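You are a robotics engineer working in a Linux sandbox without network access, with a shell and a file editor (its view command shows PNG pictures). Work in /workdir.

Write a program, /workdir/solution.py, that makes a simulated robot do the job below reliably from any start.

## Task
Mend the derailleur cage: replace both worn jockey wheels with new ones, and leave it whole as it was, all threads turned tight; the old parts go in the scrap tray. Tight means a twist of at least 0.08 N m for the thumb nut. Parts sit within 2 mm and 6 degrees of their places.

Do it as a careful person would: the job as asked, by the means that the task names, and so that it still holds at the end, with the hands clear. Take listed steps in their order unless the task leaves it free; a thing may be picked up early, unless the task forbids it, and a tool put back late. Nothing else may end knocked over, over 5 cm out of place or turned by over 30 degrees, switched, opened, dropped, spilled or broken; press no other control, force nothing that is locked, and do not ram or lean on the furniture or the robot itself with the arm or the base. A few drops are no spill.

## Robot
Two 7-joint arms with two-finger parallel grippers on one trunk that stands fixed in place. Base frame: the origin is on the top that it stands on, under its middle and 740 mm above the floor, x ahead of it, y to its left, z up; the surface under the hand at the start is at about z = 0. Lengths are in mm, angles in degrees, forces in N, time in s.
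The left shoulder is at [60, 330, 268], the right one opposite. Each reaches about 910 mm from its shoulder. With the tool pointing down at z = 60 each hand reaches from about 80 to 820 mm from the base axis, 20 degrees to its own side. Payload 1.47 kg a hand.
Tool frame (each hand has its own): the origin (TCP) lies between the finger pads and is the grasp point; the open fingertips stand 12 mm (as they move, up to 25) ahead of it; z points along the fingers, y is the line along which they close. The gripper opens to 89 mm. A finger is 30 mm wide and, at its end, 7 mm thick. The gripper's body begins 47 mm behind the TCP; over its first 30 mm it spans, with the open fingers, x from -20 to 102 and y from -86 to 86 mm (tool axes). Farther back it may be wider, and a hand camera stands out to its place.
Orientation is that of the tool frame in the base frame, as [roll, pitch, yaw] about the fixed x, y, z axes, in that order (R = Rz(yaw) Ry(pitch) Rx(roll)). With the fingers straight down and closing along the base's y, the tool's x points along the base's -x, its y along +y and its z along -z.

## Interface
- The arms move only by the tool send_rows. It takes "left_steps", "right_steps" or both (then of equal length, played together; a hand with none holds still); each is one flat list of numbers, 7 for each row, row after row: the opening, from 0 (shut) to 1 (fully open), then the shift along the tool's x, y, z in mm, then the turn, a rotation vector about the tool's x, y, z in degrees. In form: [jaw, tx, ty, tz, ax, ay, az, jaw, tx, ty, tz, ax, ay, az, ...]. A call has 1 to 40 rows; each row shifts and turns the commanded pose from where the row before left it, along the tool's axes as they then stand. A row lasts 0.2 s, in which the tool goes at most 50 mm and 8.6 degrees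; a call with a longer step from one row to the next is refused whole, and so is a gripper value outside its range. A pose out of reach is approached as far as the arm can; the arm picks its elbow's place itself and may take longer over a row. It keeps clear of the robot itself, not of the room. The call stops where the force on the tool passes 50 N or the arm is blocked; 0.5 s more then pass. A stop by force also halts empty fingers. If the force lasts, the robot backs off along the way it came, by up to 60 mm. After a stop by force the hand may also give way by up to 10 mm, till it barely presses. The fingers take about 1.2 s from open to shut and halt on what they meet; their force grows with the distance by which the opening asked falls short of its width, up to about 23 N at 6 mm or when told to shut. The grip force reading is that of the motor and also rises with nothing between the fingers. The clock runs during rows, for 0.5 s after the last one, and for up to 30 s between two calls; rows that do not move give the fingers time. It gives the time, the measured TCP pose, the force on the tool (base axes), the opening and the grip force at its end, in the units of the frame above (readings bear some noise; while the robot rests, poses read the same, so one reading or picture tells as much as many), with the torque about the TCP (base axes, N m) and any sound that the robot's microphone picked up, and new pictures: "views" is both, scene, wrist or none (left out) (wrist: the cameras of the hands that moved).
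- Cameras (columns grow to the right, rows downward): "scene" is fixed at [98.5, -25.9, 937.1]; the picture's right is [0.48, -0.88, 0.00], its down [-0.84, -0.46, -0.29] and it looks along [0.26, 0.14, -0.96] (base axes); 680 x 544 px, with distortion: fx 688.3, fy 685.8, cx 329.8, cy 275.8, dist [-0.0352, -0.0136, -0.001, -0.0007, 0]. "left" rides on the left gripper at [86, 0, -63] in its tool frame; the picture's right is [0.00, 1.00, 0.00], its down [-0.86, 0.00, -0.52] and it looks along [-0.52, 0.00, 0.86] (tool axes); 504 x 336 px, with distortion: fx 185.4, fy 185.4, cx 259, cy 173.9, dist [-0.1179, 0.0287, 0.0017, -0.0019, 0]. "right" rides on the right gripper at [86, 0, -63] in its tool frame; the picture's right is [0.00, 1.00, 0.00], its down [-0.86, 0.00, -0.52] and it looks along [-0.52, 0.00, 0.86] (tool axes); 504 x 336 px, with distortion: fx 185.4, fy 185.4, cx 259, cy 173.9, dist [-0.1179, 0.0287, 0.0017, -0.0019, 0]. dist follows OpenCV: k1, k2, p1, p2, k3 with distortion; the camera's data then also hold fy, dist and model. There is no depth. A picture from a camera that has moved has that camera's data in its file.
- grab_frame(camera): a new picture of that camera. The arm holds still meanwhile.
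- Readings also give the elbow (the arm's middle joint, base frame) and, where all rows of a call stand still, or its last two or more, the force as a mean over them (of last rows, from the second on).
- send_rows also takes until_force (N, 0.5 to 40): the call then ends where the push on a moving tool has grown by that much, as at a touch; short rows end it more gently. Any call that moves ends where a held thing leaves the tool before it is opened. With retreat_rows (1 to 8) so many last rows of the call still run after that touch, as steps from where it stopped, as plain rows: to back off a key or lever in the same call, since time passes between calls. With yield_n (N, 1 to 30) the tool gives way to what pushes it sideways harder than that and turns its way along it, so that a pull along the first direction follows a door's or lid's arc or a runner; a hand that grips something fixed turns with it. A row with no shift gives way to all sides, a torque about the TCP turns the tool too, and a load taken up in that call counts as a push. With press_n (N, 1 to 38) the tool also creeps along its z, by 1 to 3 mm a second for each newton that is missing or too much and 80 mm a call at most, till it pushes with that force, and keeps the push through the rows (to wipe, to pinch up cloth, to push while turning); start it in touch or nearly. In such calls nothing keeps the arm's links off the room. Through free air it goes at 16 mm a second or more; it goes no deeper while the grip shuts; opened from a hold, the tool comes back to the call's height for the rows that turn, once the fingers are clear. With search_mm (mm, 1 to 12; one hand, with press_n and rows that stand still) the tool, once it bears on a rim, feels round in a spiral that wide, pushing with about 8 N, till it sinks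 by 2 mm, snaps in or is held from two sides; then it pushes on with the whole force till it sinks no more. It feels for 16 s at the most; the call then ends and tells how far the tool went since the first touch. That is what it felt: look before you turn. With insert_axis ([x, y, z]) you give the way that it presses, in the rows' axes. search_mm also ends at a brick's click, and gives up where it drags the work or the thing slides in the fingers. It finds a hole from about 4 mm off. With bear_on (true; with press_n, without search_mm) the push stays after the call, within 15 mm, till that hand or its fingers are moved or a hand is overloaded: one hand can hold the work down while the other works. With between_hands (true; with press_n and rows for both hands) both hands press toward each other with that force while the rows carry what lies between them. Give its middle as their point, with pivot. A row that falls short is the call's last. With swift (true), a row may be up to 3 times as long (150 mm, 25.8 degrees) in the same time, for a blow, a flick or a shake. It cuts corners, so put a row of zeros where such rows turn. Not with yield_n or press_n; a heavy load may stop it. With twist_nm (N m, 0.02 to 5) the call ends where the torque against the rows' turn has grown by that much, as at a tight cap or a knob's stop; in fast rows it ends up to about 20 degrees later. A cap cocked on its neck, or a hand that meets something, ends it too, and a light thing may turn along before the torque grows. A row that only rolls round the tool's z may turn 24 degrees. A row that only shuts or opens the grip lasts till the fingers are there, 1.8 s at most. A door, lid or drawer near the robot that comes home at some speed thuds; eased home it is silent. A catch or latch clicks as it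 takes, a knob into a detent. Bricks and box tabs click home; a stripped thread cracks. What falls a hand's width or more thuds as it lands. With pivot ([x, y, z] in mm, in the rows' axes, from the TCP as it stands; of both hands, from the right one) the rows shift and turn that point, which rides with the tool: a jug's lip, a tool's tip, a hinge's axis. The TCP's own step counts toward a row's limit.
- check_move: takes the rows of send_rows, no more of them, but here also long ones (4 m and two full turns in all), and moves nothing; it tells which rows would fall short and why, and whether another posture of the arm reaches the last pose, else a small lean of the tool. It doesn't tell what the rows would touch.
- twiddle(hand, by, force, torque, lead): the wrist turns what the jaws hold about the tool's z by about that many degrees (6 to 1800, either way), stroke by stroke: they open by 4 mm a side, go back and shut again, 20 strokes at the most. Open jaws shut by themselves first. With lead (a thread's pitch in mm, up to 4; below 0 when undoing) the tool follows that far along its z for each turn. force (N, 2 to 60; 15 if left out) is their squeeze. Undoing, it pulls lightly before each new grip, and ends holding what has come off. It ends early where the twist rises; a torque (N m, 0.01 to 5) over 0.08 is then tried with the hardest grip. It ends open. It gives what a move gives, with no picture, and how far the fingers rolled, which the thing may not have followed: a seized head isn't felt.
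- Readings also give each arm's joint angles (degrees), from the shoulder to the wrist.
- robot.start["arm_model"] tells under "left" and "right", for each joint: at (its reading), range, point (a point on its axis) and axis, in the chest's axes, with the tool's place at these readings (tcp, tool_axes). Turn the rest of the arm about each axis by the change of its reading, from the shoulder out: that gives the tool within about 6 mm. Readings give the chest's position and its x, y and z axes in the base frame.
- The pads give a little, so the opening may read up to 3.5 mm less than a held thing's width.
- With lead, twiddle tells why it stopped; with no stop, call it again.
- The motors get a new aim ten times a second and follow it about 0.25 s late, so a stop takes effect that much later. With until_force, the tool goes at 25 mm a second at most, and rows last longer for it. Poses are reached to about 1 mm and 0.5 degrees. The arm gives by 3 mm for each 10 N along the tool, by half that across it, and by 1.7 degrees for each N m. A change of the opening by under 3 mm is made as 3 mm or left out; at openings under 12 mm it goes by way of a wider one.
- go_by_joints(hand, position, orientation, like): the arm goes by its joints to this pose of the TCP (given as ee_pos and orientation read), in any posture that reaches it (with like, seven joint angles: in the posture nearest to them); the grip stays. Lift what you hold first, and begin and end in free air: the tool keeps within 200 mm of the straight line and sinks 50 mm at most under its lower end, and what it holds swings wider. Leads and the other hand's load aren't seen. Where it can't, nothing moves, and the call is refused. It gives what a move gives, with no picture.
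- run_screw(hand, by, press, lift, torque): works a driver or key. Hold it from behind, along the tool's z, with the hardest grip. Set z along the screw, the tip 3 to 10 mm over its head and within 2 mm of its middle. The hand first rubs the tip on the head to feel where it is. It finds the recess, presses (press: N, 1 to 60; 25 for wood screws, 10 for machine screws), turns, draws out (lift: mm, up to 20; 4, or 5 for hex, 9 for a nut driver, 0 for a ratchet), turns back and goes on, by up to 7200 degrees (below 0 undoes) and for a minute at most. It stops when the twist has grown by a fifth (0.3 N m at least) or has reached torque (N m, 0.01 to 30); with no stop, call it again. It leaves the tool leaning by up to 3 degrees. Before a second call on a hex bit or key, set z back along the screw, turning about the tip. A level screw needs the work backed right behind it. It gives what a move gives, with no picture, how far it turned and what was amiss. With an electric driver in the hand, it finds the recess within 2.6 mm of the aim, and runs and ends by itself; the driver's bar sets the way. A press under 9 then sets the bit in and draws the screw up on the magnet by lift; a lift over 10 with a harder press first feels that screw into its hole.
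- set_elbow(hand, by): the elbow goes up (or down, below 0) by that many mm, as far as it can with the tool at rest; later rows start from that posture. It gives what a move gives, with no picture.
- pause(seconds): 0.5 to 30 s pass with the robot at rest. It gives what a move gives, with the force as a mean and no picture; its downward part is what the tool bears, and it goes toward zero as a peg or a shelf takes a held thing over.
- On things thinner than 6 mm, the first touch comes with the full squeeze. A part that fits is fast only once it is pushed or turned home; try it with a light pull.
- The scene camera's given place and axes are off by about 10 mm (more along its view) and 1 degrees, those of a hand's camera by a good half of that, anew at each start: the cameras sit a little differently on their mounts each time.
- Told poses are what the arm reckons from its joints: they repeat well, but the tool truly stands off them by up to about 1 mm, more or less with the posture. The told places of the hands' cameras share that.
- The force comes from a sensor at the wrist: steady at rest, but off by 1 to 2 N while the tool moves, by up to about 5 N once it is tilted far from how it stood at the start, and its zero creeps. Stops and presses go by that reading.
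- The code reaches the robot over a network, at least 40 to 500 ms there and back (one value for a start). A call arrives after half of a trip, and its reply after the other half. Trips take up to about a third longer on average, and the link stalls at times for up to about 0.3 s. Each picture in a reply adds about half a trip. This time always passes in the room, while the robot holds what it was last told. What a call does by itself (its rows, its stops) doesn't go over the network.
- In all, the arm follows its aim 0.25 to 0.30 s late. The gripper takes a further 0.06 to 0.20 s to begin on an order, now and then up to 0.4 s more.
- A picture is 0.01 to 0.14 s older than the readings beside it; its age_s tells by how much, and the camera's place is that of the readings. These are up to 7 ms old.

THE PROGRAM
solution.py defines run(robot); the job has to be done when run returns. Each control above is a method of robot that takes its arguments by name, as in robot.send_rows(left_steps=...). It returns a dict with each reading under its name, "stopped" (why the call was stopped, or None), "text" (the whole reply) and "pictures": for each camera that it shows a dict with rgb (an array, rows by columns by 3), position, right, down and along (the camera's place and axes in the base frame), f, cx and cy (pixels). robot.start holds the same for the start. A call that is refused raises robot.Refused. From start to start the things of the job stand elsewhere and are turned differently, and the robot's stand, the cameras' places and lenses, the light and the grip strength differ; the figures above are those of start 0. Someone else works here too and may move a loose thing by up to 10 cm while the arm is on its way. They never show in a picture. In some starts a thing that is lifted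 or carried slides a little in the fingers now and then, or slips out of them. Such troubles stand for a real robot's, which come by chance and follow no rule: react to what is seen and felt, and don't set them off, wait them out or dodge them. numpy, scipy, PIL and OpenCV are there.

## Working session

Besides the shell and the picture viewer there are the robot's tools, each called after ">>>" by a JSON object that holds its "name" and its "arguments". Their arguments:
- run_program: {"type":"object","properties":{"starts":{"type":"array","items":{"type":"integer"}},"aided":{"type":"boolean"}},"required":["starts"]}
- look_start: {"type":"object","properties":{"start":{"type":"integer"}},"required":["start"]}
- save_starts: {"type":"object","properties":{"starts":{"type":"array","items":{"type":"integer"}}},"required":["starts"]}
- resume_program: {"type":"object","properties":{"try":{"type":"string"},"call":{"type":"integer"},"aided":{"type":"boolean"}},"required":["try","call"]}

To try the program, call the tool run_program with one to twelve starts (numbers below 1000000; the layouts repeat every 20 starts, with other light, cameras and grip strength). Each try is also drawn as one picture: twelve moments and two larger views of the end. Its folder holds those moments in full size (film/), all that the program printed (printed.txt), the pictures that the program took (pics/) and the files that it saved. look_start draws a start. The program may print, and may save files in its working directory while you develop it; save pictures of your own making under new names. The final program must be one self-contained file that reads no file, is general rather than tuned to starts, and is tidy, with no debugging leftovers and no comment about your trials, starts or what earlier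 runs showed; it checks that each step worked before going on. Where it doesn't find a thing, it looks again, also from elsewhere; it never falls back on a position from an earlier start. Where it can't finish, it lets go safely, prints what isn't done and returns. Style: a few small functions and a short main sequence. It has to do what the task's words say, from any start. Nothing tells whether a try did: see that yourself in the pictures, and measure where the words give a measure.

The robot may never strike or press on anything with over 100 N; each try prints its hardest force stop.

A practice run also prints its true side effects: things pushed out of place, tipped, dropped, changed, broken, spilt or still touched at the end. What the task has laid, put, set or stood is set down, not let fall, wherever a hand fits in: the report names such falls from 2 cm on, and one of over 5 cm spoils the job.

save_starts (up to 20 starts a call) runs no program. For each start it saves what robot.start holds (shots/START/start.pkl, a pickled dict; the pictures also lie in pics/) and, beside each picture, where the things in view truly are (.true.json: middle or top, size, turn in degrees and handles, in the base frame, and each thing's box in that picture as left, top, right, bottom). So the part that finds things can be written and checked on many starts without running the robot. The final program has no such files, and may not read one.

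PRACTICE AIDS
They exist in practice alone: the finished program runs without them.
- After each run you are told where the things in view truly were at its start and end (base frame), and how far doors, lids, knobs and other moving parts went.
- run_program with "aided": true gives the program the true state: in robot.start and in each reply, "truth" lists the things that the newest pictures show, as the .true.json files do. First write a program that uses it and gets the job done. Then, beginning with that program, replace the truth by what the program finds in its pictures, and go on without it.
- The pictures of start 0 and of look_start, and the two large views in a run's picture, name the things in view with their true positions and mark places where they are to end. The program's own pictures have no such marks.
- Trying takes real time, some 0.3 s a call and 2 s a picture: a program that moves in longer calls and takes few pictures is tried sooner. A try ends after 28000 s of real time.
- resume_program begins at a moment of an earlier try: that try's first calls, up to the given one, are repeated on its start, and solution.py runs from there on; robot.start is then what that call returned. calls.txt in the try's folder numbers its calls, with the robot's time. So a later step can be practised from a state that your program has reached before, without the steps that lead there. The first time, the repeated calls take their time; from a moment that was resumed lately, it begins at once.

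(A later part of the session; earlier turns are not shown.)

View /tmp/a.png

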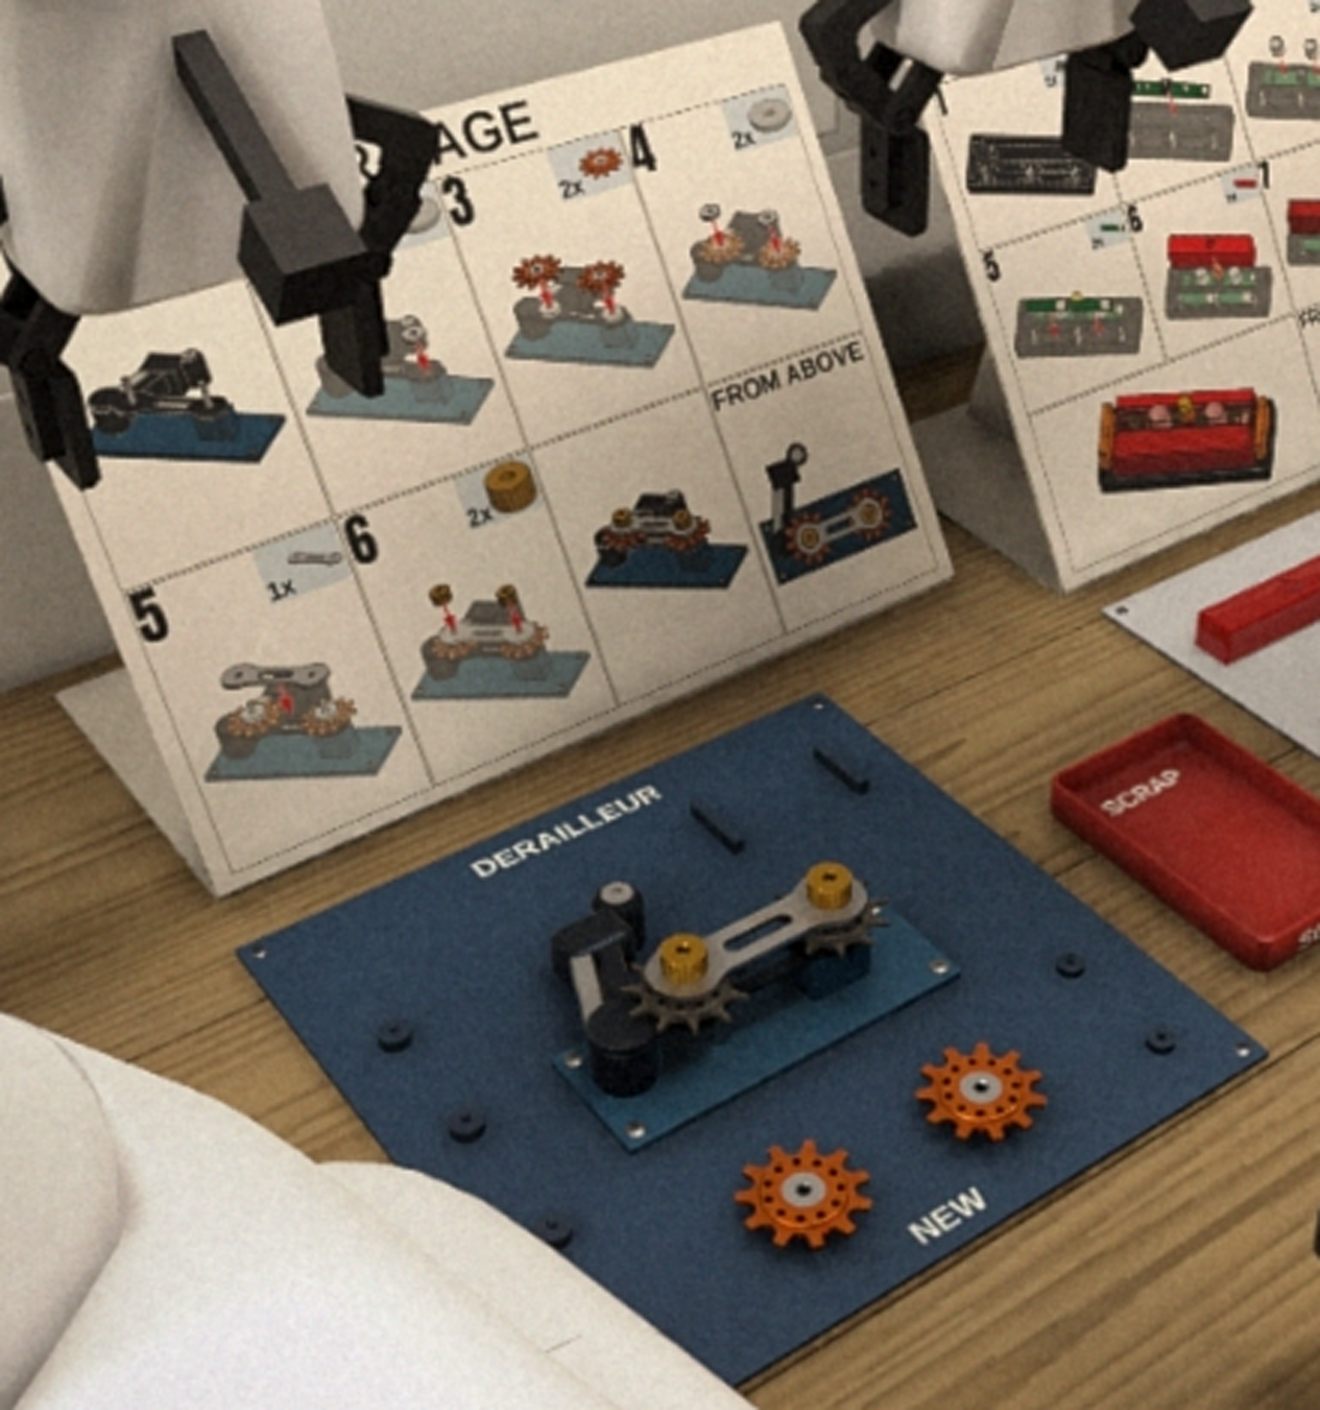

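```bash
cd /workdir; mkdir -p dev; cat > dev/lib0.py <<'EOF'
import numpy as np, pickle, time, os
from scipy.spatial.transform import Rotation as Rot
np.set_printoptions(precision=2, suppress=True, linewidth=160)

def down(yaw=0., lean=0.):
    """fingers down; yaw 0: camera on the robot's side. lean>0 tips the fingers toward tool +x"""
    return (Rot.from_euler('z', yaw, degrees=True) * Rot.from_euler('y', 180 + lean, degrees=True)).as_matrix()

class Arm:
    def __init__(s, robot, side):
        s.robot, s.side = robot, side
        s.take(robot.start); s.jaw = min(1., s.width / 89.)
        s.log = []
    def take(s, r):
        s.r = r
        s.pos = np.array(r[s.side + '_ee_pos'], float)
        s.R = Rot.from_euler('xyz', r[s.side + '_orientation'], degrees=True).as_matrix()
        s.force = np.array(r[s.side + '_force']); s.moment = np.array(r[s.side + '_moment'])
        s.width = r[s.side + '_width']
        return r
    def rows(s, pos, R, jaw, step=40., turn=8.):
        rv = Rot.from_matrix(s.R.T @ R).as_rotvec()
        n = int(max(1, np.ceil(np.linalg.norm(pos - s.pos) / step), np.ceil(np.degrees(np.linalg.norm(rv)) / turn)))
        out = []
        for i in range(n):
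            Ri = s.R @ Rot.from_rotvec(rv * i / n).as_matrix()
            out += [jaw, *(Ri.T @ (pos - s.pos) / n), *np.degrees(rv / n)]
        return [float(v) for v in out]
    def go(s, pos=None, R=None, jaw=None, step=40., still=0, **kw):
        pos = s.pos if pos is None else np.array(pos, float)
        R = s.R if R is None else R
        if jaw is not None: s.jaw = jaw
        rows = s.rows(pos, R, s.jaw, step) + [s.jaw, 0, 0, 0, 0, 0, 0] * still
        r = s.take(s.robot.send_rows(**{s.side + '_steps': rows}, **kw))
        print('go', pos, '->', s.pos, 'ang', np.degrees(Rot.from_matrix(s.R.T @ R).as_rotvec()), 'F', s.force, 'M', s.moment, 'w', s.width, r['stopped'], 't', r['clock'])
        return r
    def snap(s, tag, cam=None):
        r = s.robot.grab_frame(camera=cam or s.side)
        s.log.append(dict(tag=tag, pic=r['pictures'][cam or s.side], pos=s.pos.copy(), R=s.R.copy(), width=s.width, truth=r.get('truth')))
        return r
    def save(s, name='log.pkl'):
        pickle.dump(s.log, open(name, 'wb'))
EOF
cat dev/lib0.py > solution.py; cat >> solution.py <<'EOF'

def run(robot):
    print(os.getcwd(), os.listdir('.'), [m for m in dir(robot) if not m.startswith('_')])
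    a = Arm(robot, 'right'); b = Arm(robot, 'left')
    b.go([330, 420, 330])
    c = np.array([330., 110., 0])
    a.go(c + [40, 0, 200], down(0))
    r = a.snap('over'); print({k: v for k, v in r.items() if k != 'pictures'})
    a.go(c + [40, 0, 120], down(0)); a.snap('over2')
    a.go(c + [0, 0, 100], down(0)); a.snap('over3')
    a.go(c + [50, 0, 100], down(0, 25)); a.snap('tilt')
    a.go(c + [-40, 0, 60], down(0, 0)); a.snap('x')
    a.go(c + [-40, 0, 100], down(0, 0))
    a.go(c + [0, -35, 100], down(90, 0)); a.snap('90')
    a.go(c + [0, 35, 100], down(-90, 0)); a.snap('-90')
    a.go(c + [0, 140, 70], down(0, 0)); a.snap('rests')
    a.go(c + [0, 140, 120], down(0, 0))
    a.go(c + [-40, -120, 120], down(0, 0))
    a.go(c + [-40, -120, 60], down(0, 0)); a.snap('rests2')
    a.go(c + [110, -80, 120], down(0, 0))
    a.go(c + [110, -80, 70], down(0, 0)); a.snap('rests3')
    a.go(c + [-40, -120, 120], down(0, 0), jaw=0.2); a.snap('jaw')
    a.snap('scene', 'scene')
    a.save()
EOF
```

```text
(no output)
```

```bash
cd /workdir; sed -i 's/c + \[-40, 0, 60\], down(0, 0))/c + [-55, 0, 100], down(0, 0)); a.go(c + [-55, 0, 60])/; s/c + \[-40, 0, 100\]/c + [-55, 0, 100]/' solution.py; tail -22 solution.py
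```

```text
    print(os.getcwd(), os.listdir('.'), [m for m in dir(robot) if not m.startswith('_')])
    a = Arm(robot, 'right'); b = Arm(robot, 'left')
    b.go([330, 420, 330])
    c = np.array([330., 110., 0])
    a.go(c + [40, 0, 200], down(0))
    r = a.snap('over'); print({k: v for k, v in r.items() if k != 'pictures'})
    a.go(c + [40, 0, 120], down(0)); a.snap('over2')
    a.go(c + [0, 0, 100], down(0)); a.snap('over3')
    a.go(c + [50, 0, 100], down(0, 25)); a.snap('tilt')
    a.go(c + [-55, 0, 100], down(0, 0)); a.go(c + [-55, 0, 60]); a.snap('x')
    a.go(c + [-55, 0, 100], down(0, 0))
    a.go(c + [0, -35, 100], down(90, 0)); a.snap('90')
    a.go(c + [0, 35, 100], down(-90, 0)); a.snap('-90')
    a.go(c + [0, 140, 70], down(0, 0)); a.snap('rests')
    a.go(c + [0, 140, 120], down(0, 0))
    a.go(c + [-40, -120, 120], down(0, 0))
    a.go(c + [-40, -120, 60], down(0, 0)); a.snap('rests2')
    a.go(c + [110, -80, 120], down(0, 0))
    a.go(c + [110, -80, 70], down(0, 0)); a.snap('rests3')
    a.go(c + [-40, -120, 120], down(0, 0), jaw=0.2); a.snap('jaw')
    a.snap('scene', 'scene')
    a.save()
```

>>> {"name": "run_program", "arguments": {"starts": [0], "aided": true}}

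```text
start 0: the program ran to its end; ended at 29 s after 29 calls; force stops 0; side effects: none; picture: runs/002_start0/film.png
truly, at the start (base frame, mm): new jockey wheel middle [238.0, 155.0, 15.0], turned -90.0 degrees; new jockey wheel middle [238.0, 70.0, 15.0], turned -90.0 degrees; cage plate middle [330.0, 110.0, 52.0], turned -90.0 degrees; thumb nut middle [330.0, 145.0, 59.0], turned -90.0 degrees; thumb nut middle [330.0, 75.0, 59.0], turned -90.0 degrees; worn jockey wheel middle [330.0, 145.0, 44.0], turned -90.0 degrees; worn jockey wheel middle [330.0, 75.0, 44.0], turned -90.0 degrees; scrap tray top [295.0, -118.0, 3.0], turned -90.0 degrees; leaflet middle [621.0, 37.0, 133.0], turned -93.0 degrees; scrap tray middle [295.0, -118.0, 11.0], turned -90.0 degrees; lamp lens middle [405.0, -275.0, 15.0], turned -90.0 degrees; side lens middle [310.0, -235.0, 15.0], turned -90.0 degrees; sixteen-tooth cog middle [168.0, 510.0, 21.0], turned -90.0 degrees; side lens middle [310.0, -285.0, 15.0], turned -90.0 degrees
truly, at the end (base frame, mm): new jockey wheel middle [238.0, 155.0, 15.0], turned -90.0 degrees; new jockey wheel middle [238.0, 70.0, 15.0], turned -90.0 degrees; cage plate middle [330.0, 110.0, 52.0], turned -90.0 degrees; thumb nut middle [330.0, 145.0, 59.0], turned -90.0 degrees; thumb nut middle [330.0, 75.0, 59.0], turned -90.0 degrees; worn jockey wheel middle [330.0, 145.0, 44.0], turned -90.0 degrees; worn jockey wheel middle [330.0, 75.0, 44.0], turned -90.0 degrees; scrap tray top [295.0, -118.0, 3.0], turned -90.0 degrees; scrap tray middle [295.0, -118.0, 11.0], turned -90.0 degrees; side lens middle [310.0, -235.0, 15.0], turned -90.0 degrees; side lens middle [310.0, -285.0, 15.0], turned -90.0 degrees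; circuit board middle [222.0, -282.0, 18.0], turned -90.0 degrees; lamp lens middle [405.0, -275.0, 15.0], turned -90.0 degrees; leaflet middle [621.0, 37.0, 133.0], turned -93.0 degrees; sixteen-tooth cog middle [168.0, 510.0, 21.0], turned -90.0 degrees; seventeen-tooth cog middle [235.0, 612.0, 21.0], turned -90.0 degrees
ame': 'seventeen-tooth cog', 'centre': [235.0, 612.0, 21.0], 'size': [73.0, 73.0, 2.0], 'yaw': -90.0, 'tilt': 0, 'foot_top_z': [20.0, 22.0]}, {'name': 'leaflet', 'centre': [399.0, 700.0, 133.0], 'size': [420.0, 193.0, 265.0], 'yaw': -90.0, 'tilt': 0, 'foot_top_z': [0.0, 265.0]}, {'name': 'side lens', 'centre': [310.0, -235.0, 15.0], 'size': [6.0, 39.0, 22.0], 'yaw': -90.0, 'tilt': 0, 'foot_top_z': [4.0, 26.0]}, {'name': 'lamp lens', 'centre': [405.0, -275.0, 15.0], 'size': [109.0, 24.0, 22.0], 'yaw': -90.0, 'tilt': 0, 'foot_top_z': [4.0, 26.0]}, {'name': 'lockring', 'centre': [242.0, 700.0, 14.0], 'size': [40.0, 40.0, 10.0], 'yaw': -90.0, 'tilt': 0, 'foot_top_z': [9.0, 19.0]}]}
go [370. 110. 120.] -> [370.4 110.4 120.5] ang [-0.  -0.  -0.1] F [0.  0.4 0.2] M [-0.05 -0.01 -0.01] w 88.7 None t 4.3
go [330. 110. 100.] -> [329.9 109.4 100.5] ang [ 0.1  0.1 -0.1] F [0.2 0.  0.3] M [0.   0.04 0.  ] w 88.7 None t 5.6
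go [380. 110. 100.] -> [379.8 111.1  99.8] ang [-0.07 -0.1   0.36] F [0.1 0.3 0.4] M [-0.04  0.    0.03] w 88.7 None t 7.2
go [275. 110. 100.] -> [275.9 109.4  99.8] ang [-0.2  0.1 -0.1] F [0.6 0.  0.2] M [-0.01  0.07 -0.01] w 88.7 None t 8.9
go [275. 110.  60.] -> [274.8 110.7  60.5] ang [-0.1 -0.2  0.1] F [0.2 0.1 0.1] M [0.   0.03 0.  ] w 88.7 None t 9.8
go [275. 110. 100.] -> [274.5 108.7  99.3] ang [0.3 0.1 0.1] F [0.3 0.1 0.3] M [-0.02  0.06  0.01] w 88.7 None t 10.8
go [330.  75. 100.] -> [329.9  76.  101.1] ang [0.2 0.1 0. ] F [-0.1  0.2  0.2] M [-0.04 -0.01  0.01] w 88.7 None t 13.9
go [330. 145. 100.] -> [330.4  79.4 100.2] ang [   0.04    0.45 -170.6 ] F [ 0.5 -0.1  0.1] M [0.01 0.06 0.  ] w 88.7 None t 15.1
go [330. 250.  70.] -> [329.8 250.7  70.2] ang [-0.4  0.2  0.3] F [0.1 0.  0.4] M [0.   0.01 0.01] w 88.7 None t 18.6
go [330. 250. 120.] -> [329.6 249.5 120.3] ang [ 0.2 -0.1 -0.1] F [ 0.2  0.  -0.2] M [0.   0.02 0.  ] w 88.7 None t 20.1
go [290. -10. 120.] -> [289.4 -10.6 119.3] ang [ 0.3 -0.  -0. ] F [0.2 0.3 0.2] M [-0.06  0.02 -0.01] w 88.7 None t 22.2
go [290. -10.  60.] -> [290.1  -9.9  59.6] ang [-0.2 -0.1  0. ] F [-0.1 -0.1 -0.1] M [ 0.02 -0.01  0.  ] w 88.7 None t 23.3
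go [440.  30. 120.] -> [440.5  30.5 121.3] ang [0.1 0.1 0. ] F [-0.1  0.2  0.3] M [-0.01 -0.02  0.  ] w 88.7 None t 25.4
go [440.  30.  70.] -> [439.9  29.2  69.7] ang [-0.1  0.1 -0.1] F [ 0.  -0.2  0.3] M [0.03 0.   0.  ] w 88.7 None t 26.4
go [290. -10. 120.] -> [289.7 -10.3 120.4] ang [ 0. -0.  0.] F [-0.2 -0.2  0.1] M [ 0.02 -0.02  0.01] w 17.3 None t 28.3
```

```bash
cd /workdir; ls -R runs/002_start0 | head -70; cut -c1-300 runs/002_start0/printed.txt | head; cat runs/002_start0/calls.txt | cut -c1-200 | head -40
```

```text
runs/002_start0:
calls.txt
film
film.png
log.pkl
pics
printed.txt
solution.py

runs/002_start0/film:
00_0s.png
01_6s.png
02_6s.png
03_11s.png
04_11s.png
05_19s.png
06_19s.png
07_25s.png
08_25s.png
09_29s.png
10_29s.png
11_29s.png

runs/002_start0/pics:
000_left.json
000_left.png
000_right.json
000_right.png
000_scene.json
000_scene.png
003_right.json
003_right.png
005_right.json
005_right.png
008_right.json
008_right.png
010_right.json
010_right.png
013_right.json
013_right.png
017_right.json
017_right.png
019_right.json
019_right.png
022_right.json
022_right.png
026_right.json
026_right.png
030_right.json
030_right.png
032_right.json
032_right.png
033_scene.json
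033_scene.png
/workdir/runs/002_start0 ['.link', 'solution.py', 'printed.txt', 'pics'] ['Refused', 'start']
go [330. 420. 330.] -> [329.8 420.  329.7] ang [0. 0. 0.] F [ 0.  -0.1  0.2] M [ 0.01 -0.01  0.  ] w 88.7 None t 1.4
go [370. 110. 200.] -> [369.3 109.6 199.5] ang [-0.1 -0.  -0.1] F [0.2 0.1 0.3] M [-0.03  0.04  0.01] w 88.7 None t 3.1
{'stopped': None, 'text': 'taken', 'taken': '', 'truth': [{'name': 'new jockey wheel', 'centre': [238.0, 155.0, 15.0], 'size': [48.0, 49.0, 6.0], 'yaw': -90.0, 'tilt': 0, 'foot_top_z': [12.0, 18.0]}, {'name': 'new jockey wheel', 'centre': [238.0, 70.0, 15.0], 'size': [48.0, 49.0, 6.0], 'yaw': -90.0,
go [370. 110. 120.] -> [370.4 110.4 120.5] ang [-0.  -0.  -0.1] F [0.  0.4 0.2] M [-0.05 -0.01 -0.01] w 88.7 None t 4.3
go [330. 110. 100.] -> [329.9 109.4 100.5] ang [ 0.1  0.1 -0.1] F [0.2 0.  0.3] M [0.   0.04 0.  ] w 88.7 None t 5.6
go [380. 110. 100.] -> [379.8 111.1  99.8] ang [-0.07 -0.1   0.36] F [0.1 0.3 0.4] M [-0.04  0.    0.03] w 88.7 None t 7.2
go [275. 110. 100.] -> [275.9 109.4  99.8] ang [-0.2  0.1 -0.1] F [0.6 0.  0.2] M [-0.01  0.07 -0.01] w 88.7 None t 8.9
go [275. 110.  60.] -> [274.8 110.7  60.5] ang [-0.1 -0.2  0.1] F [0.2 0.1 0.1] M [0.   0.03 0.  ] w 88.7 None t 9.8
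go [275. 110. 100.] -> [274.5 108.7  99.3] ang [0.3 0.1 0.1] F [0.3 0.1 0.3] M [-0.02  0.06  0.01] w 88.7 None t 10.8
1 1.4 s send_rows
2 3.1 s send_rows
3 3.2 s grab_frame
4 4.3 s send_rows
5 4.4 s grab_frame
6 5.6 s send_rows
7 5.7 s grab_frame
8 7.2 s send_rows
9 7.3 s grab_frame
10 8.9 s send_rows
11 9.8 s send_rows
12 9.9 s grab_frame
13 10.8 s send_rows
14 13.9 s send_rows
15 14.0 s grab_frame
16 15.1 s send_rows
17 15.2 s grab_frame
18 18.6 s send_rows
19 18.7 s grab_frame
20 20.1 s send_rows
21 22.2 s send_rows
22 23.3 s send_rows
23 23.4 s grab_frame
24 25.4 s send_rows
25 26.4 s send_rows
26 26.6 s grab_frame
27 28.3 s send_rows
28 28.4 s grab_frame
29 28.6 s grab_frame
```

```bash
cd /workdir; cat > dev/mont.py <<'EOF'
import sys, pickle, cv2, numpy as np
def mont(ims, cols, out='/tmp/m.png'):
    h=max(i.shape[0] for i in ims); w=max(i.shape[1] for i in ims)
    ims=[np.pad(i,((0,h-i.shape[0]),(0,w-i.shape[1]),(0,0))) for i in ims]
    while len(ims)%cols: ims.append(np.zeros_like(ims[0]))
    cv2.imwrite(out,np.vstack([np.hstack(ims[i:i+cols]) for i in range(0,len(ims),cols)]))
if __name__=='__main__':
    L=pickle.load(open(sys.argv[1],'rb')); idx=[int(i) for i in sys.argv[2].split(',')]; sc=float(sys.argv[3]); cols=int(sys.argv[4])
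    crop=[int(i) for i in sys.argv[5].split(',')] if len(sys.argv)>5 else None
    ims=[]
    for i in idx:
        im=L[i]['pic']['rgb'][:,:,::-1]
        if crop: im=im[crop[1]:crop[3],crop[0]:crop[2]]
        im=cv2.resize(im,None,fx=sc,fy=sc,interpolation=cv2.INTER_CUBIC)
        cv2.putText(im,f"{i} {L[i]['tag']}",(5,18),0,0.6,(0,255,255),2); ims.append(im)
    mont(ims,cols)
EOF
python3 dev/mont.py runs/002_start0/log.pkl 0,1,2,3,4,5,7,8,9,10 1.2 3; grep -n "" runs/002_start0/printed.txt | sed -n 11,13p | cut -c1-300
```

```text
11:go [330.  75. 100.] -> [329.9  76.  101.1] ang [0.2 0.1 0. ] F [-0.1  0.2  0.2] M [-0.04 -0.01  0.01] w 88.7 None t 13.9
12:go [330. 145. 100.] -> [330.4  79.4 100.2] ang [   0.04    0.45 -170.6 ] F [ 0.5 -0.1  0.1] M [0.01 0.06 0.  ] w 88.7 None t 15.1
13:go [330. 250.  70.] -> [329.8 250.7  70.2] ang [-0.4  0.2  0.3] F [0.1 0.  0.4] M [0.   0.01 0.01] w 88.7 None t 18.6
```

View /tmp/m.png

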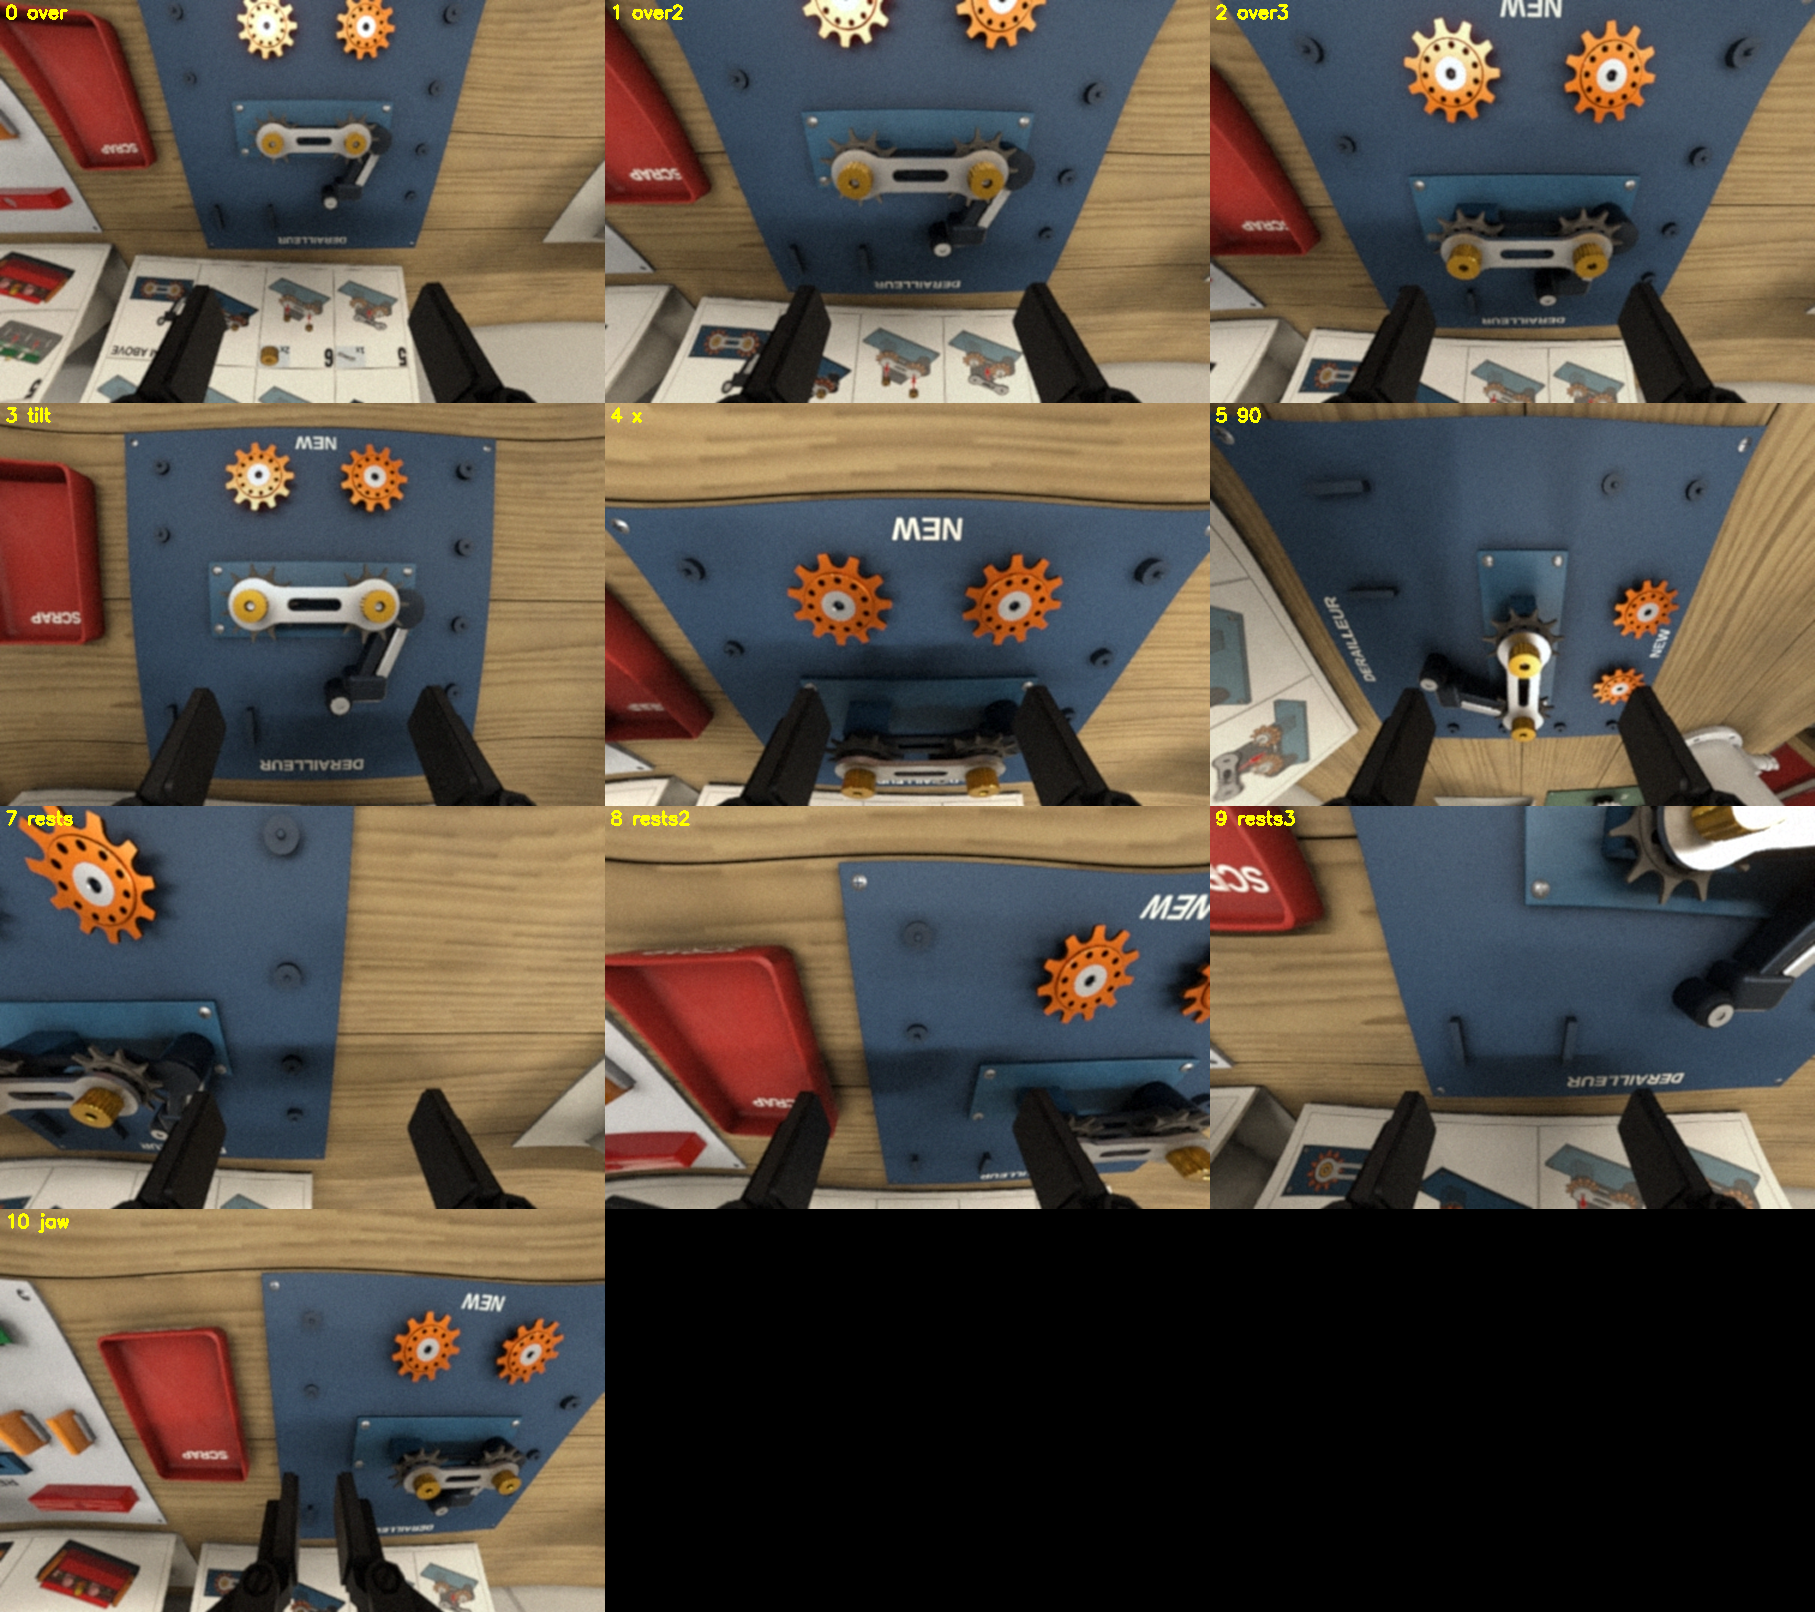

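```bash
cd /workdir; python3 - <<'EOF'
import pickle, cv2, numpy as np, sys
sys.path.insert(0,'dev')
from mont import mont
L=pickle.load(open('runs/002_start0/log.pkl','rb'))
def crop(i,x0,y0,x1,y1,s,g=1.0):
    im=L[i]['pic']['rgb'][y0:y1,x0:x1,::-1]
    im=(255*(im/255.)**g).astype(np.uint8)
    return cv2.resize(im,None,fx=s,fy=s,interpolation=cv2.INTER_CUBIC)
mont([crop(3,165,115,365,275,4.5,.7),crop(4,155,215,355,336,4.5,.6),crop(7,0,150,200,300,4.5,.6),crop(7,190,0,290,160,4.5,.6)],2)
EOF
```

```text
(no output)
```

View /tmp/m.png

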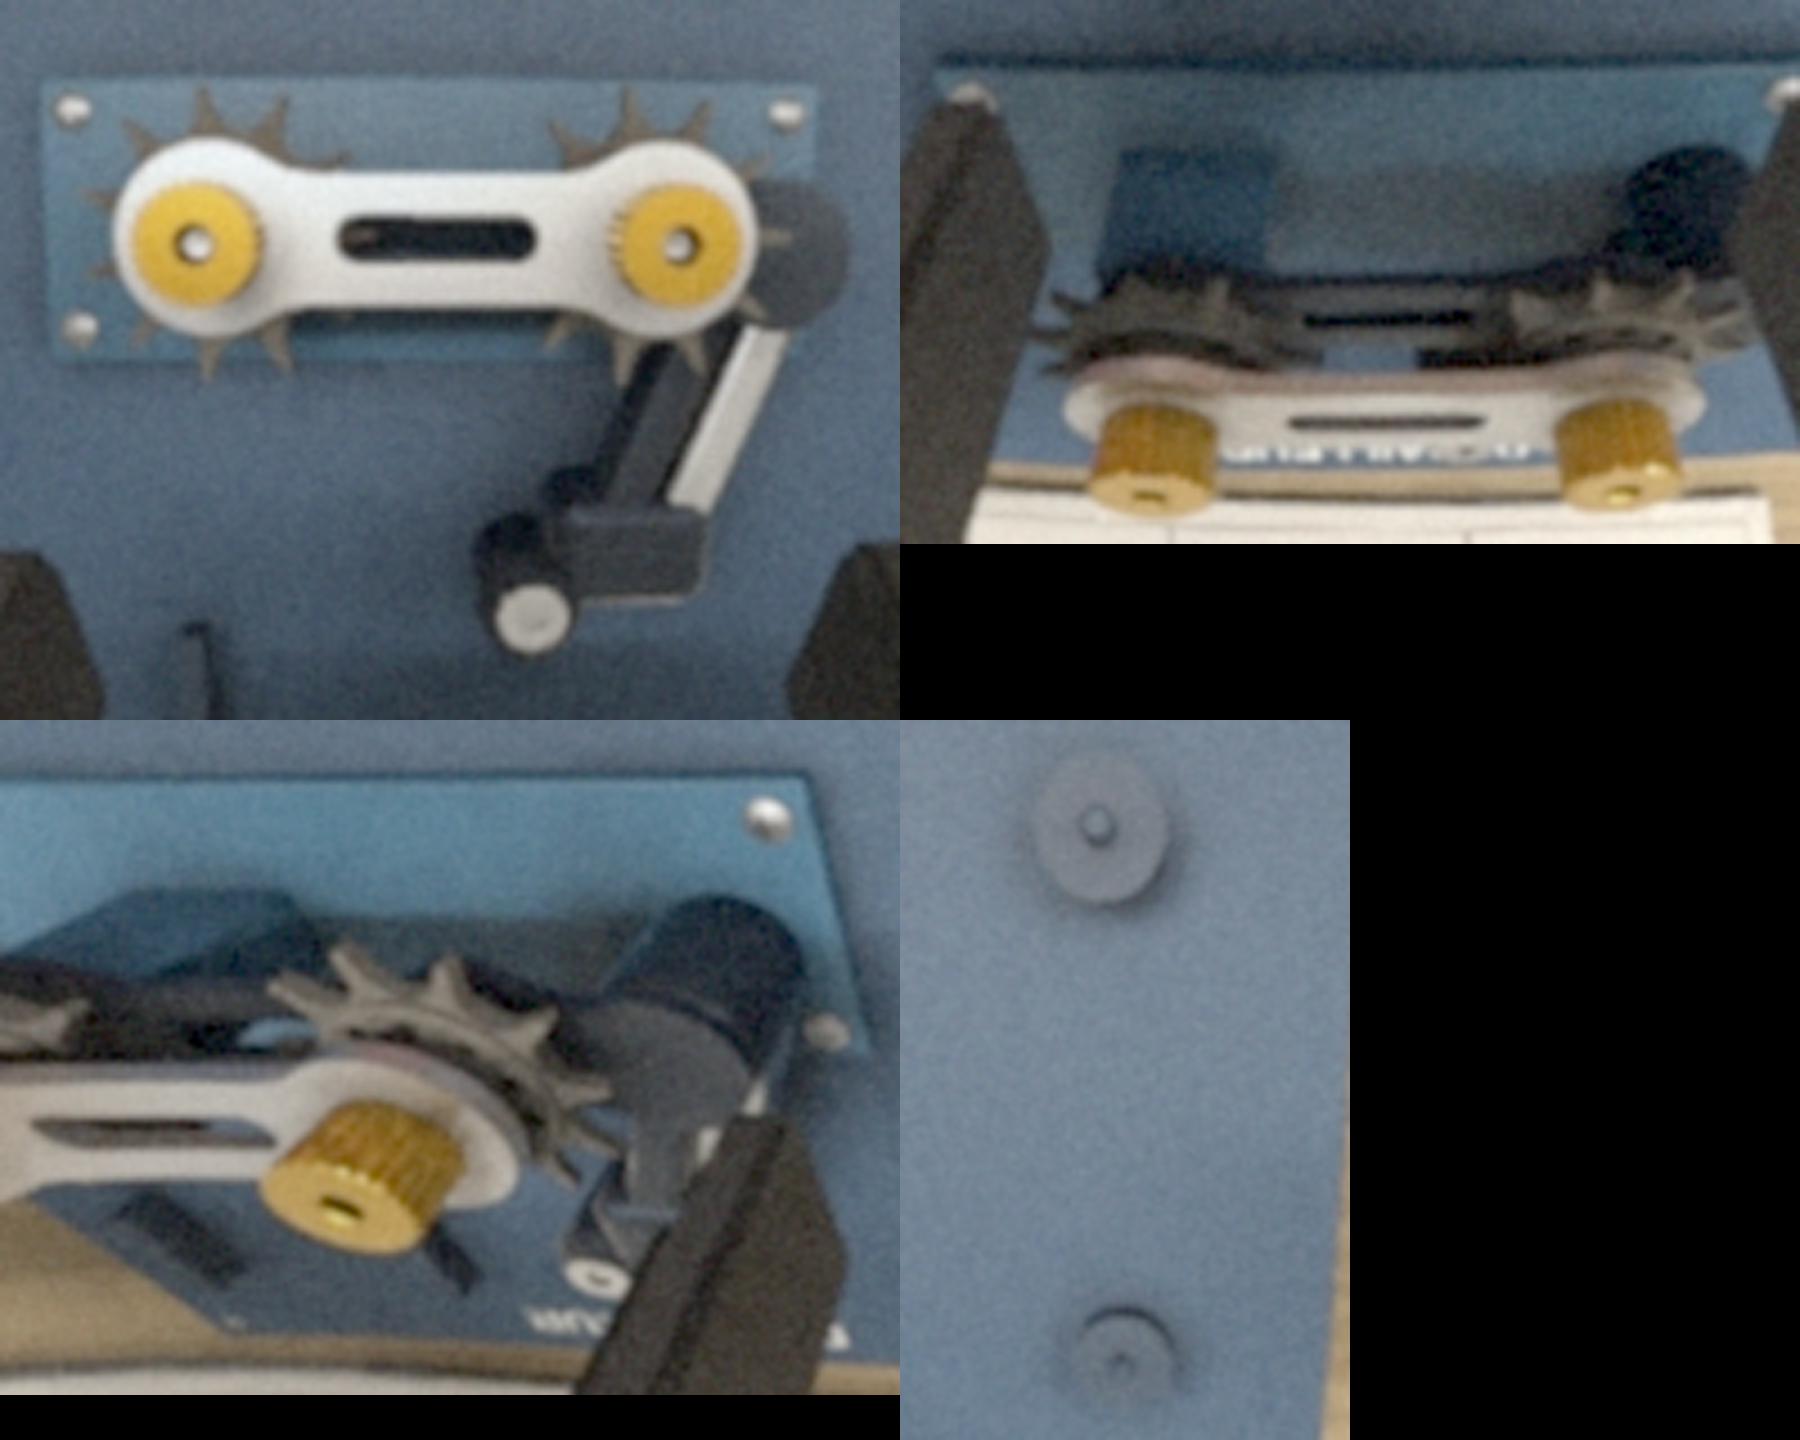

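```bash
cd /workdir; cat dev/lib0.py > solution.py; cat >> solution.py <<'EOF'

def run(robot):
    a = Arm(robot, 'right'); b = Arm(robot, 'left')
    b.go([330, 420, 330])
    p = np.array([410., 200., 100])
    a.go(p, down(0))
    for i in range(3): a.go(p, down(0))
    def raw(rows, **kw):
        r = a.take(robot.send_rows(right_steps=rows, **kw)); print('raw', rows[:7], a.pos, r['right_orientation'], a.force, a.width, r['stopped'])
        return r
    for i in range(3): raw([1,0,0,0,0,0,0])
    for i in range(4): raw([1,0.2,0,0,0,0,0])
    for i in range(4): raw([1,0,0.2,0,0,0,0])
    for i in range(3): raw([1,0,0,0.2,0,0,0])
    for i in range(2): raw([1,0,0,20,0,0,0]); raw([1,0,0,-20,0,0,0])
    for i in range(2): raw([1,0,0,20,0,0,0]+[1,0,0,0,0,0,0]*3); raw([1,0,0,-20,0,0,0]+[1,0,0,0,0,0,0]*3)
    p = np.array([200., -10., 100])
    a.go([400,0,130]); a.go(p+[0,0,30]); p[:2] = [160, 60]
    a.go(p)
    for w in [89, 70, 56, 48, 30, 24, 18, 8, 0]:
        a.go(p*[1,1,0]+[0,0,34], down(0), jaw=w/89, still=5)
        r = a.go(p*[1,1,0]+[0,0,5], step=1.5, until_force=3)
        if w == 89: print(r['text'])
        r = a.take(robot.pause(seconds=0.5)); print('TOUCH', w, a.width, a.pos, a.force)
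    a.go(p+[0,0,30])
    c = np.array([330., 75., 0])
    a.go(c + [0,0,130], down(0), jaw=30/89)
    a.go(c + [0,0,82], down(0)); a.go(c + [0,0,82], down(0)); a.snap('nut')
    a.go(jaw=0, still=2); a.snap('grip')
    a.go(jaw=30/89, still=2)
    a.go(c + [0,0,82], down(90)); a.go(c + [0,0,82], down(90)); a.snap('nut90')
    a.go(jaw=0, still=2); a.snap('grip90')
    a.go(jaw=30/89, still=2)
    a.go(c + [0,0,82], down(0)); a.go(c + [0,0,82], down(0))
    for i in range(4):
        r = a.take(robot.twiddle(hand='right', by=-1080, force=30, lead=-0.8)); print(r['text'])
        r = a.snap('tw%d' % i)
        print([t for t in r['truth'] if 'nut' in t['name']])
        if a.width < 20: break
    a.save()
EOF
```

```text
(no output)
```

>>> {"name": "run_program", "arguments": {"starts": [0], "aided": true}}

```text
start 0: the program ran to its end; ended at 303 s after 79 calls; force stops 0; side effects: cage nut is still touched; picture: runs/003_start0/film.png
truly, at the start (base frame, mm): new jockey wheel middle [238.0, 155.0, 15.0], turned -90.0 degrees; new jockey wheel middle [238.0, 70.0, 15.0], turned -90.0 degrees; cage plate middle [330.0, 110.0, 52.0], turned -90.0 degrees; thumb nut middle [330.0, 145.0, 59.0], turned -90.0 degrees; thumb nut middle [330.0, 75.0, 59.0], turned -90.0 degrees; worn jockey wheel middle [330.0, 145.0, 44.0], turned -90.0 degrees; worn jockey wheel middle [330.0, 75.0, 44.0], turned -90.0 degrees; scrap tray top [295.0, -118.0, 3.0], turned -90.0 degrees; leaflet middle [621.0, 37.0, 133.0], turned -93.0 degrees; scrap tray middle [295.0, -118.0, 11.0], turned -90.0 degrees; lamp lens middle [405.0, -275.0, 15.0], turned -90.0 degrees; side lens middle [310.0, -235.0, 15.0], turned -90.0 degrees; sixteen-tooth cog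 middle [168.0, 510.0, 21.0], turned -90.0 degrees; side lens middle [310.0, -285.0, 15.0], turned -90.0 degrees
truly, at the end (base frame, mm): new jockey wheel middle [238.0, 155.0, 15.0], turned -90.0 degrees; new jockey wheel middle [238.0, 70.0, 15.0], turned -90.0 degrees; cage plate middle [330.0, 110.0, 52.0], turned -90.0 degrees; thumb nut middle [330.0, 145.0, 59.0], turned -90.0 degrees; thumb nut middle [330.0, 75.0, 70.0], turned 79.0 degrees; worn jockey wheel middle [330.0, 145.0, 44.0], turned -90.0 degrees; worn jockey wheel middle [330.0, 75.0, 44.0], turned -90.0 degrees; scrap tray top [295.0, -118.0, 3.0], turned -90.0 degrees; scrap tray middle [295.0, -118.0, 11.0], turned -90.0 degrees; leaflet middle [621.0, 37.0, 133.0], turned -93.0 degrees; side lens middle [310.0, -235.0, 15.0], turned -90.0 degrees; sixteen-tooth cog middle [168.0, 510.0, 21.0], turned -90.0 degrees; lamp lens middle [405.0, -275.0, 15.0], turned -90.0 degrees; side lens middle [310.0, -285.0, 15.0], turned -90.0 degrees; seventeen-tooth cog middle [235.0, 612.0, 21.0], turned -90.0 degrees; leaflet middle [399.0, 700.0, 133.0], turned -90.0 degrees
, 500.1]
chest position: [-0.2, 0.2, 267.9]
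chest axes: [[1.0, 0.0, 0.0], [0.0, 1.0, 0.0], [0.0, 0.0, 1.0]]
fingers rolled: -970.0
strokes: 7
[{'name': 'thumb nut', 'centre': [330.0, 145.0, 59.0], 'size': [18.0, 18.0, 10.0], 'yaw': -90.0, 'tilt': 0, 'foot_top_z': [54.0, 64.0]}, {'name': 'thumb nut', 'centre': [330.0, 75.0, 61.0], 'size': [18.0, 18.0, 10.0], 'yaw': 77.0, 'tilt': 0, 'foot_top_z': [56.0, 66.0]}]
clock: 258.5
left_ee_pos: [330.0, 419.8, 329.7]
left_orientation: [180.0, 0.2, 179.9]
left_force: [-0.2, -0.2, 0.1]
left_mean force: [-0.17, -0.21, 0.06]
left_moment: [0.03, -0.02, 0.01]
left_width: 88.7
left_finger_force: 0.1
left_joint angles: [59.3, -65.1, -40.6, 129.7, -37.8, 105.0, -152.1]
left_elbow: [-38.0, 561.1, 428.1]
right_ee_pos: [330.8, 75.2, 84.6]
right_orientation: [179.8, 0.5, -109.6]
right_force: [0.2, -0.1, -0.1]
right_mean force: [0.12, -0.13, -0.02]
right_moment: [0.03, 0.03, 0.0]
right_width: 27.9
right_finger_force: 0.2
right_joint angles: [-2.1, 29.6, 61.5, 122.1, -35.3, 48.0, -169.4]
right_elbow: [227.9, -290.0, 509.9]
chest position: [-0.2, 0.2, 267.9]
chest axes: [[1.0, 0.0, 0.0], [0.0, 1.0, 0.0], [0.0, 0.0, 1.0]]
fingers rolled: -900.0
strokes: 6
[{'name': 'thumb nut', 'centre': [330.0, 145.0, 59.0], 'size': [18.0, 18.0, 10.0], 'yaw': -90.0, 'tilt': 0, 'foot_top_z': [54.0, 64.0]}, {'name': 'thumb nut', 'centre': [330.0, 75.0, 63.0], 'size': [18.0, 18.0, 10.0], 'yaw': -101.0, 'tilt': 0, 'foot_top_z': [58.0, 68.0]}]
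clock: 302.8
left_ee_pos: [330.0, 419.8, 329.7]
left_orientation: [180.0, 0.2, 179.9]
left_force: [-0.1, -0.2, 0.1]
left_moment: [0.03, 0.0, 0.01]
left_width: 88.7
left_finger_force: 0.1
left_joint angles: [59.3, -65.0, -40.6, 129.7, -37.8, 105.0, -152.1]
left_elbow: [-38.0, 561.1, 428.1]
right_ee_pos: [330.6, 75.0, 90.7]
right_orientation: [179.8, 0.1, -109.8]
right_force: [0.5, -0.1, 0.1]
right_moment: [0.02, 0.08, 0.0]
right_width: 17.7
right_finger_force: 22.9
right_joint angles: [-1.5, 28.1, 61.0, 121.8, -33.0, 48.6, -170.7]
right_elbow: [221.9, -288.1, 514.0]
chest position: [-0.2, 0.2, 267.9]
chest axes: [[1.0, 0.0, 0.0], [0.0, 1.0, 0.0], [0.0, 0.0, 1.0]]
fingers rolled: -540.0
strokes: 4
stopped: it has come off its thread and is still held
[{'name': 'thumb nut', 'centre': [330.0, 145.0, 59.0], 'size': [18.0, 18.0, 10.0], 'yaw': -90.0, 'tilt': 0, 'foot_top_z': [54.0, 64.0]}, {'name': 'thumb nut', 'centre': [330.0, 75.0, 70.0], 'size': [18.0, 18.0, 10.0], 'yaw': 79.0, 'tilt': 1, 'foot_top_z': [65.0, 75.0]}]
```

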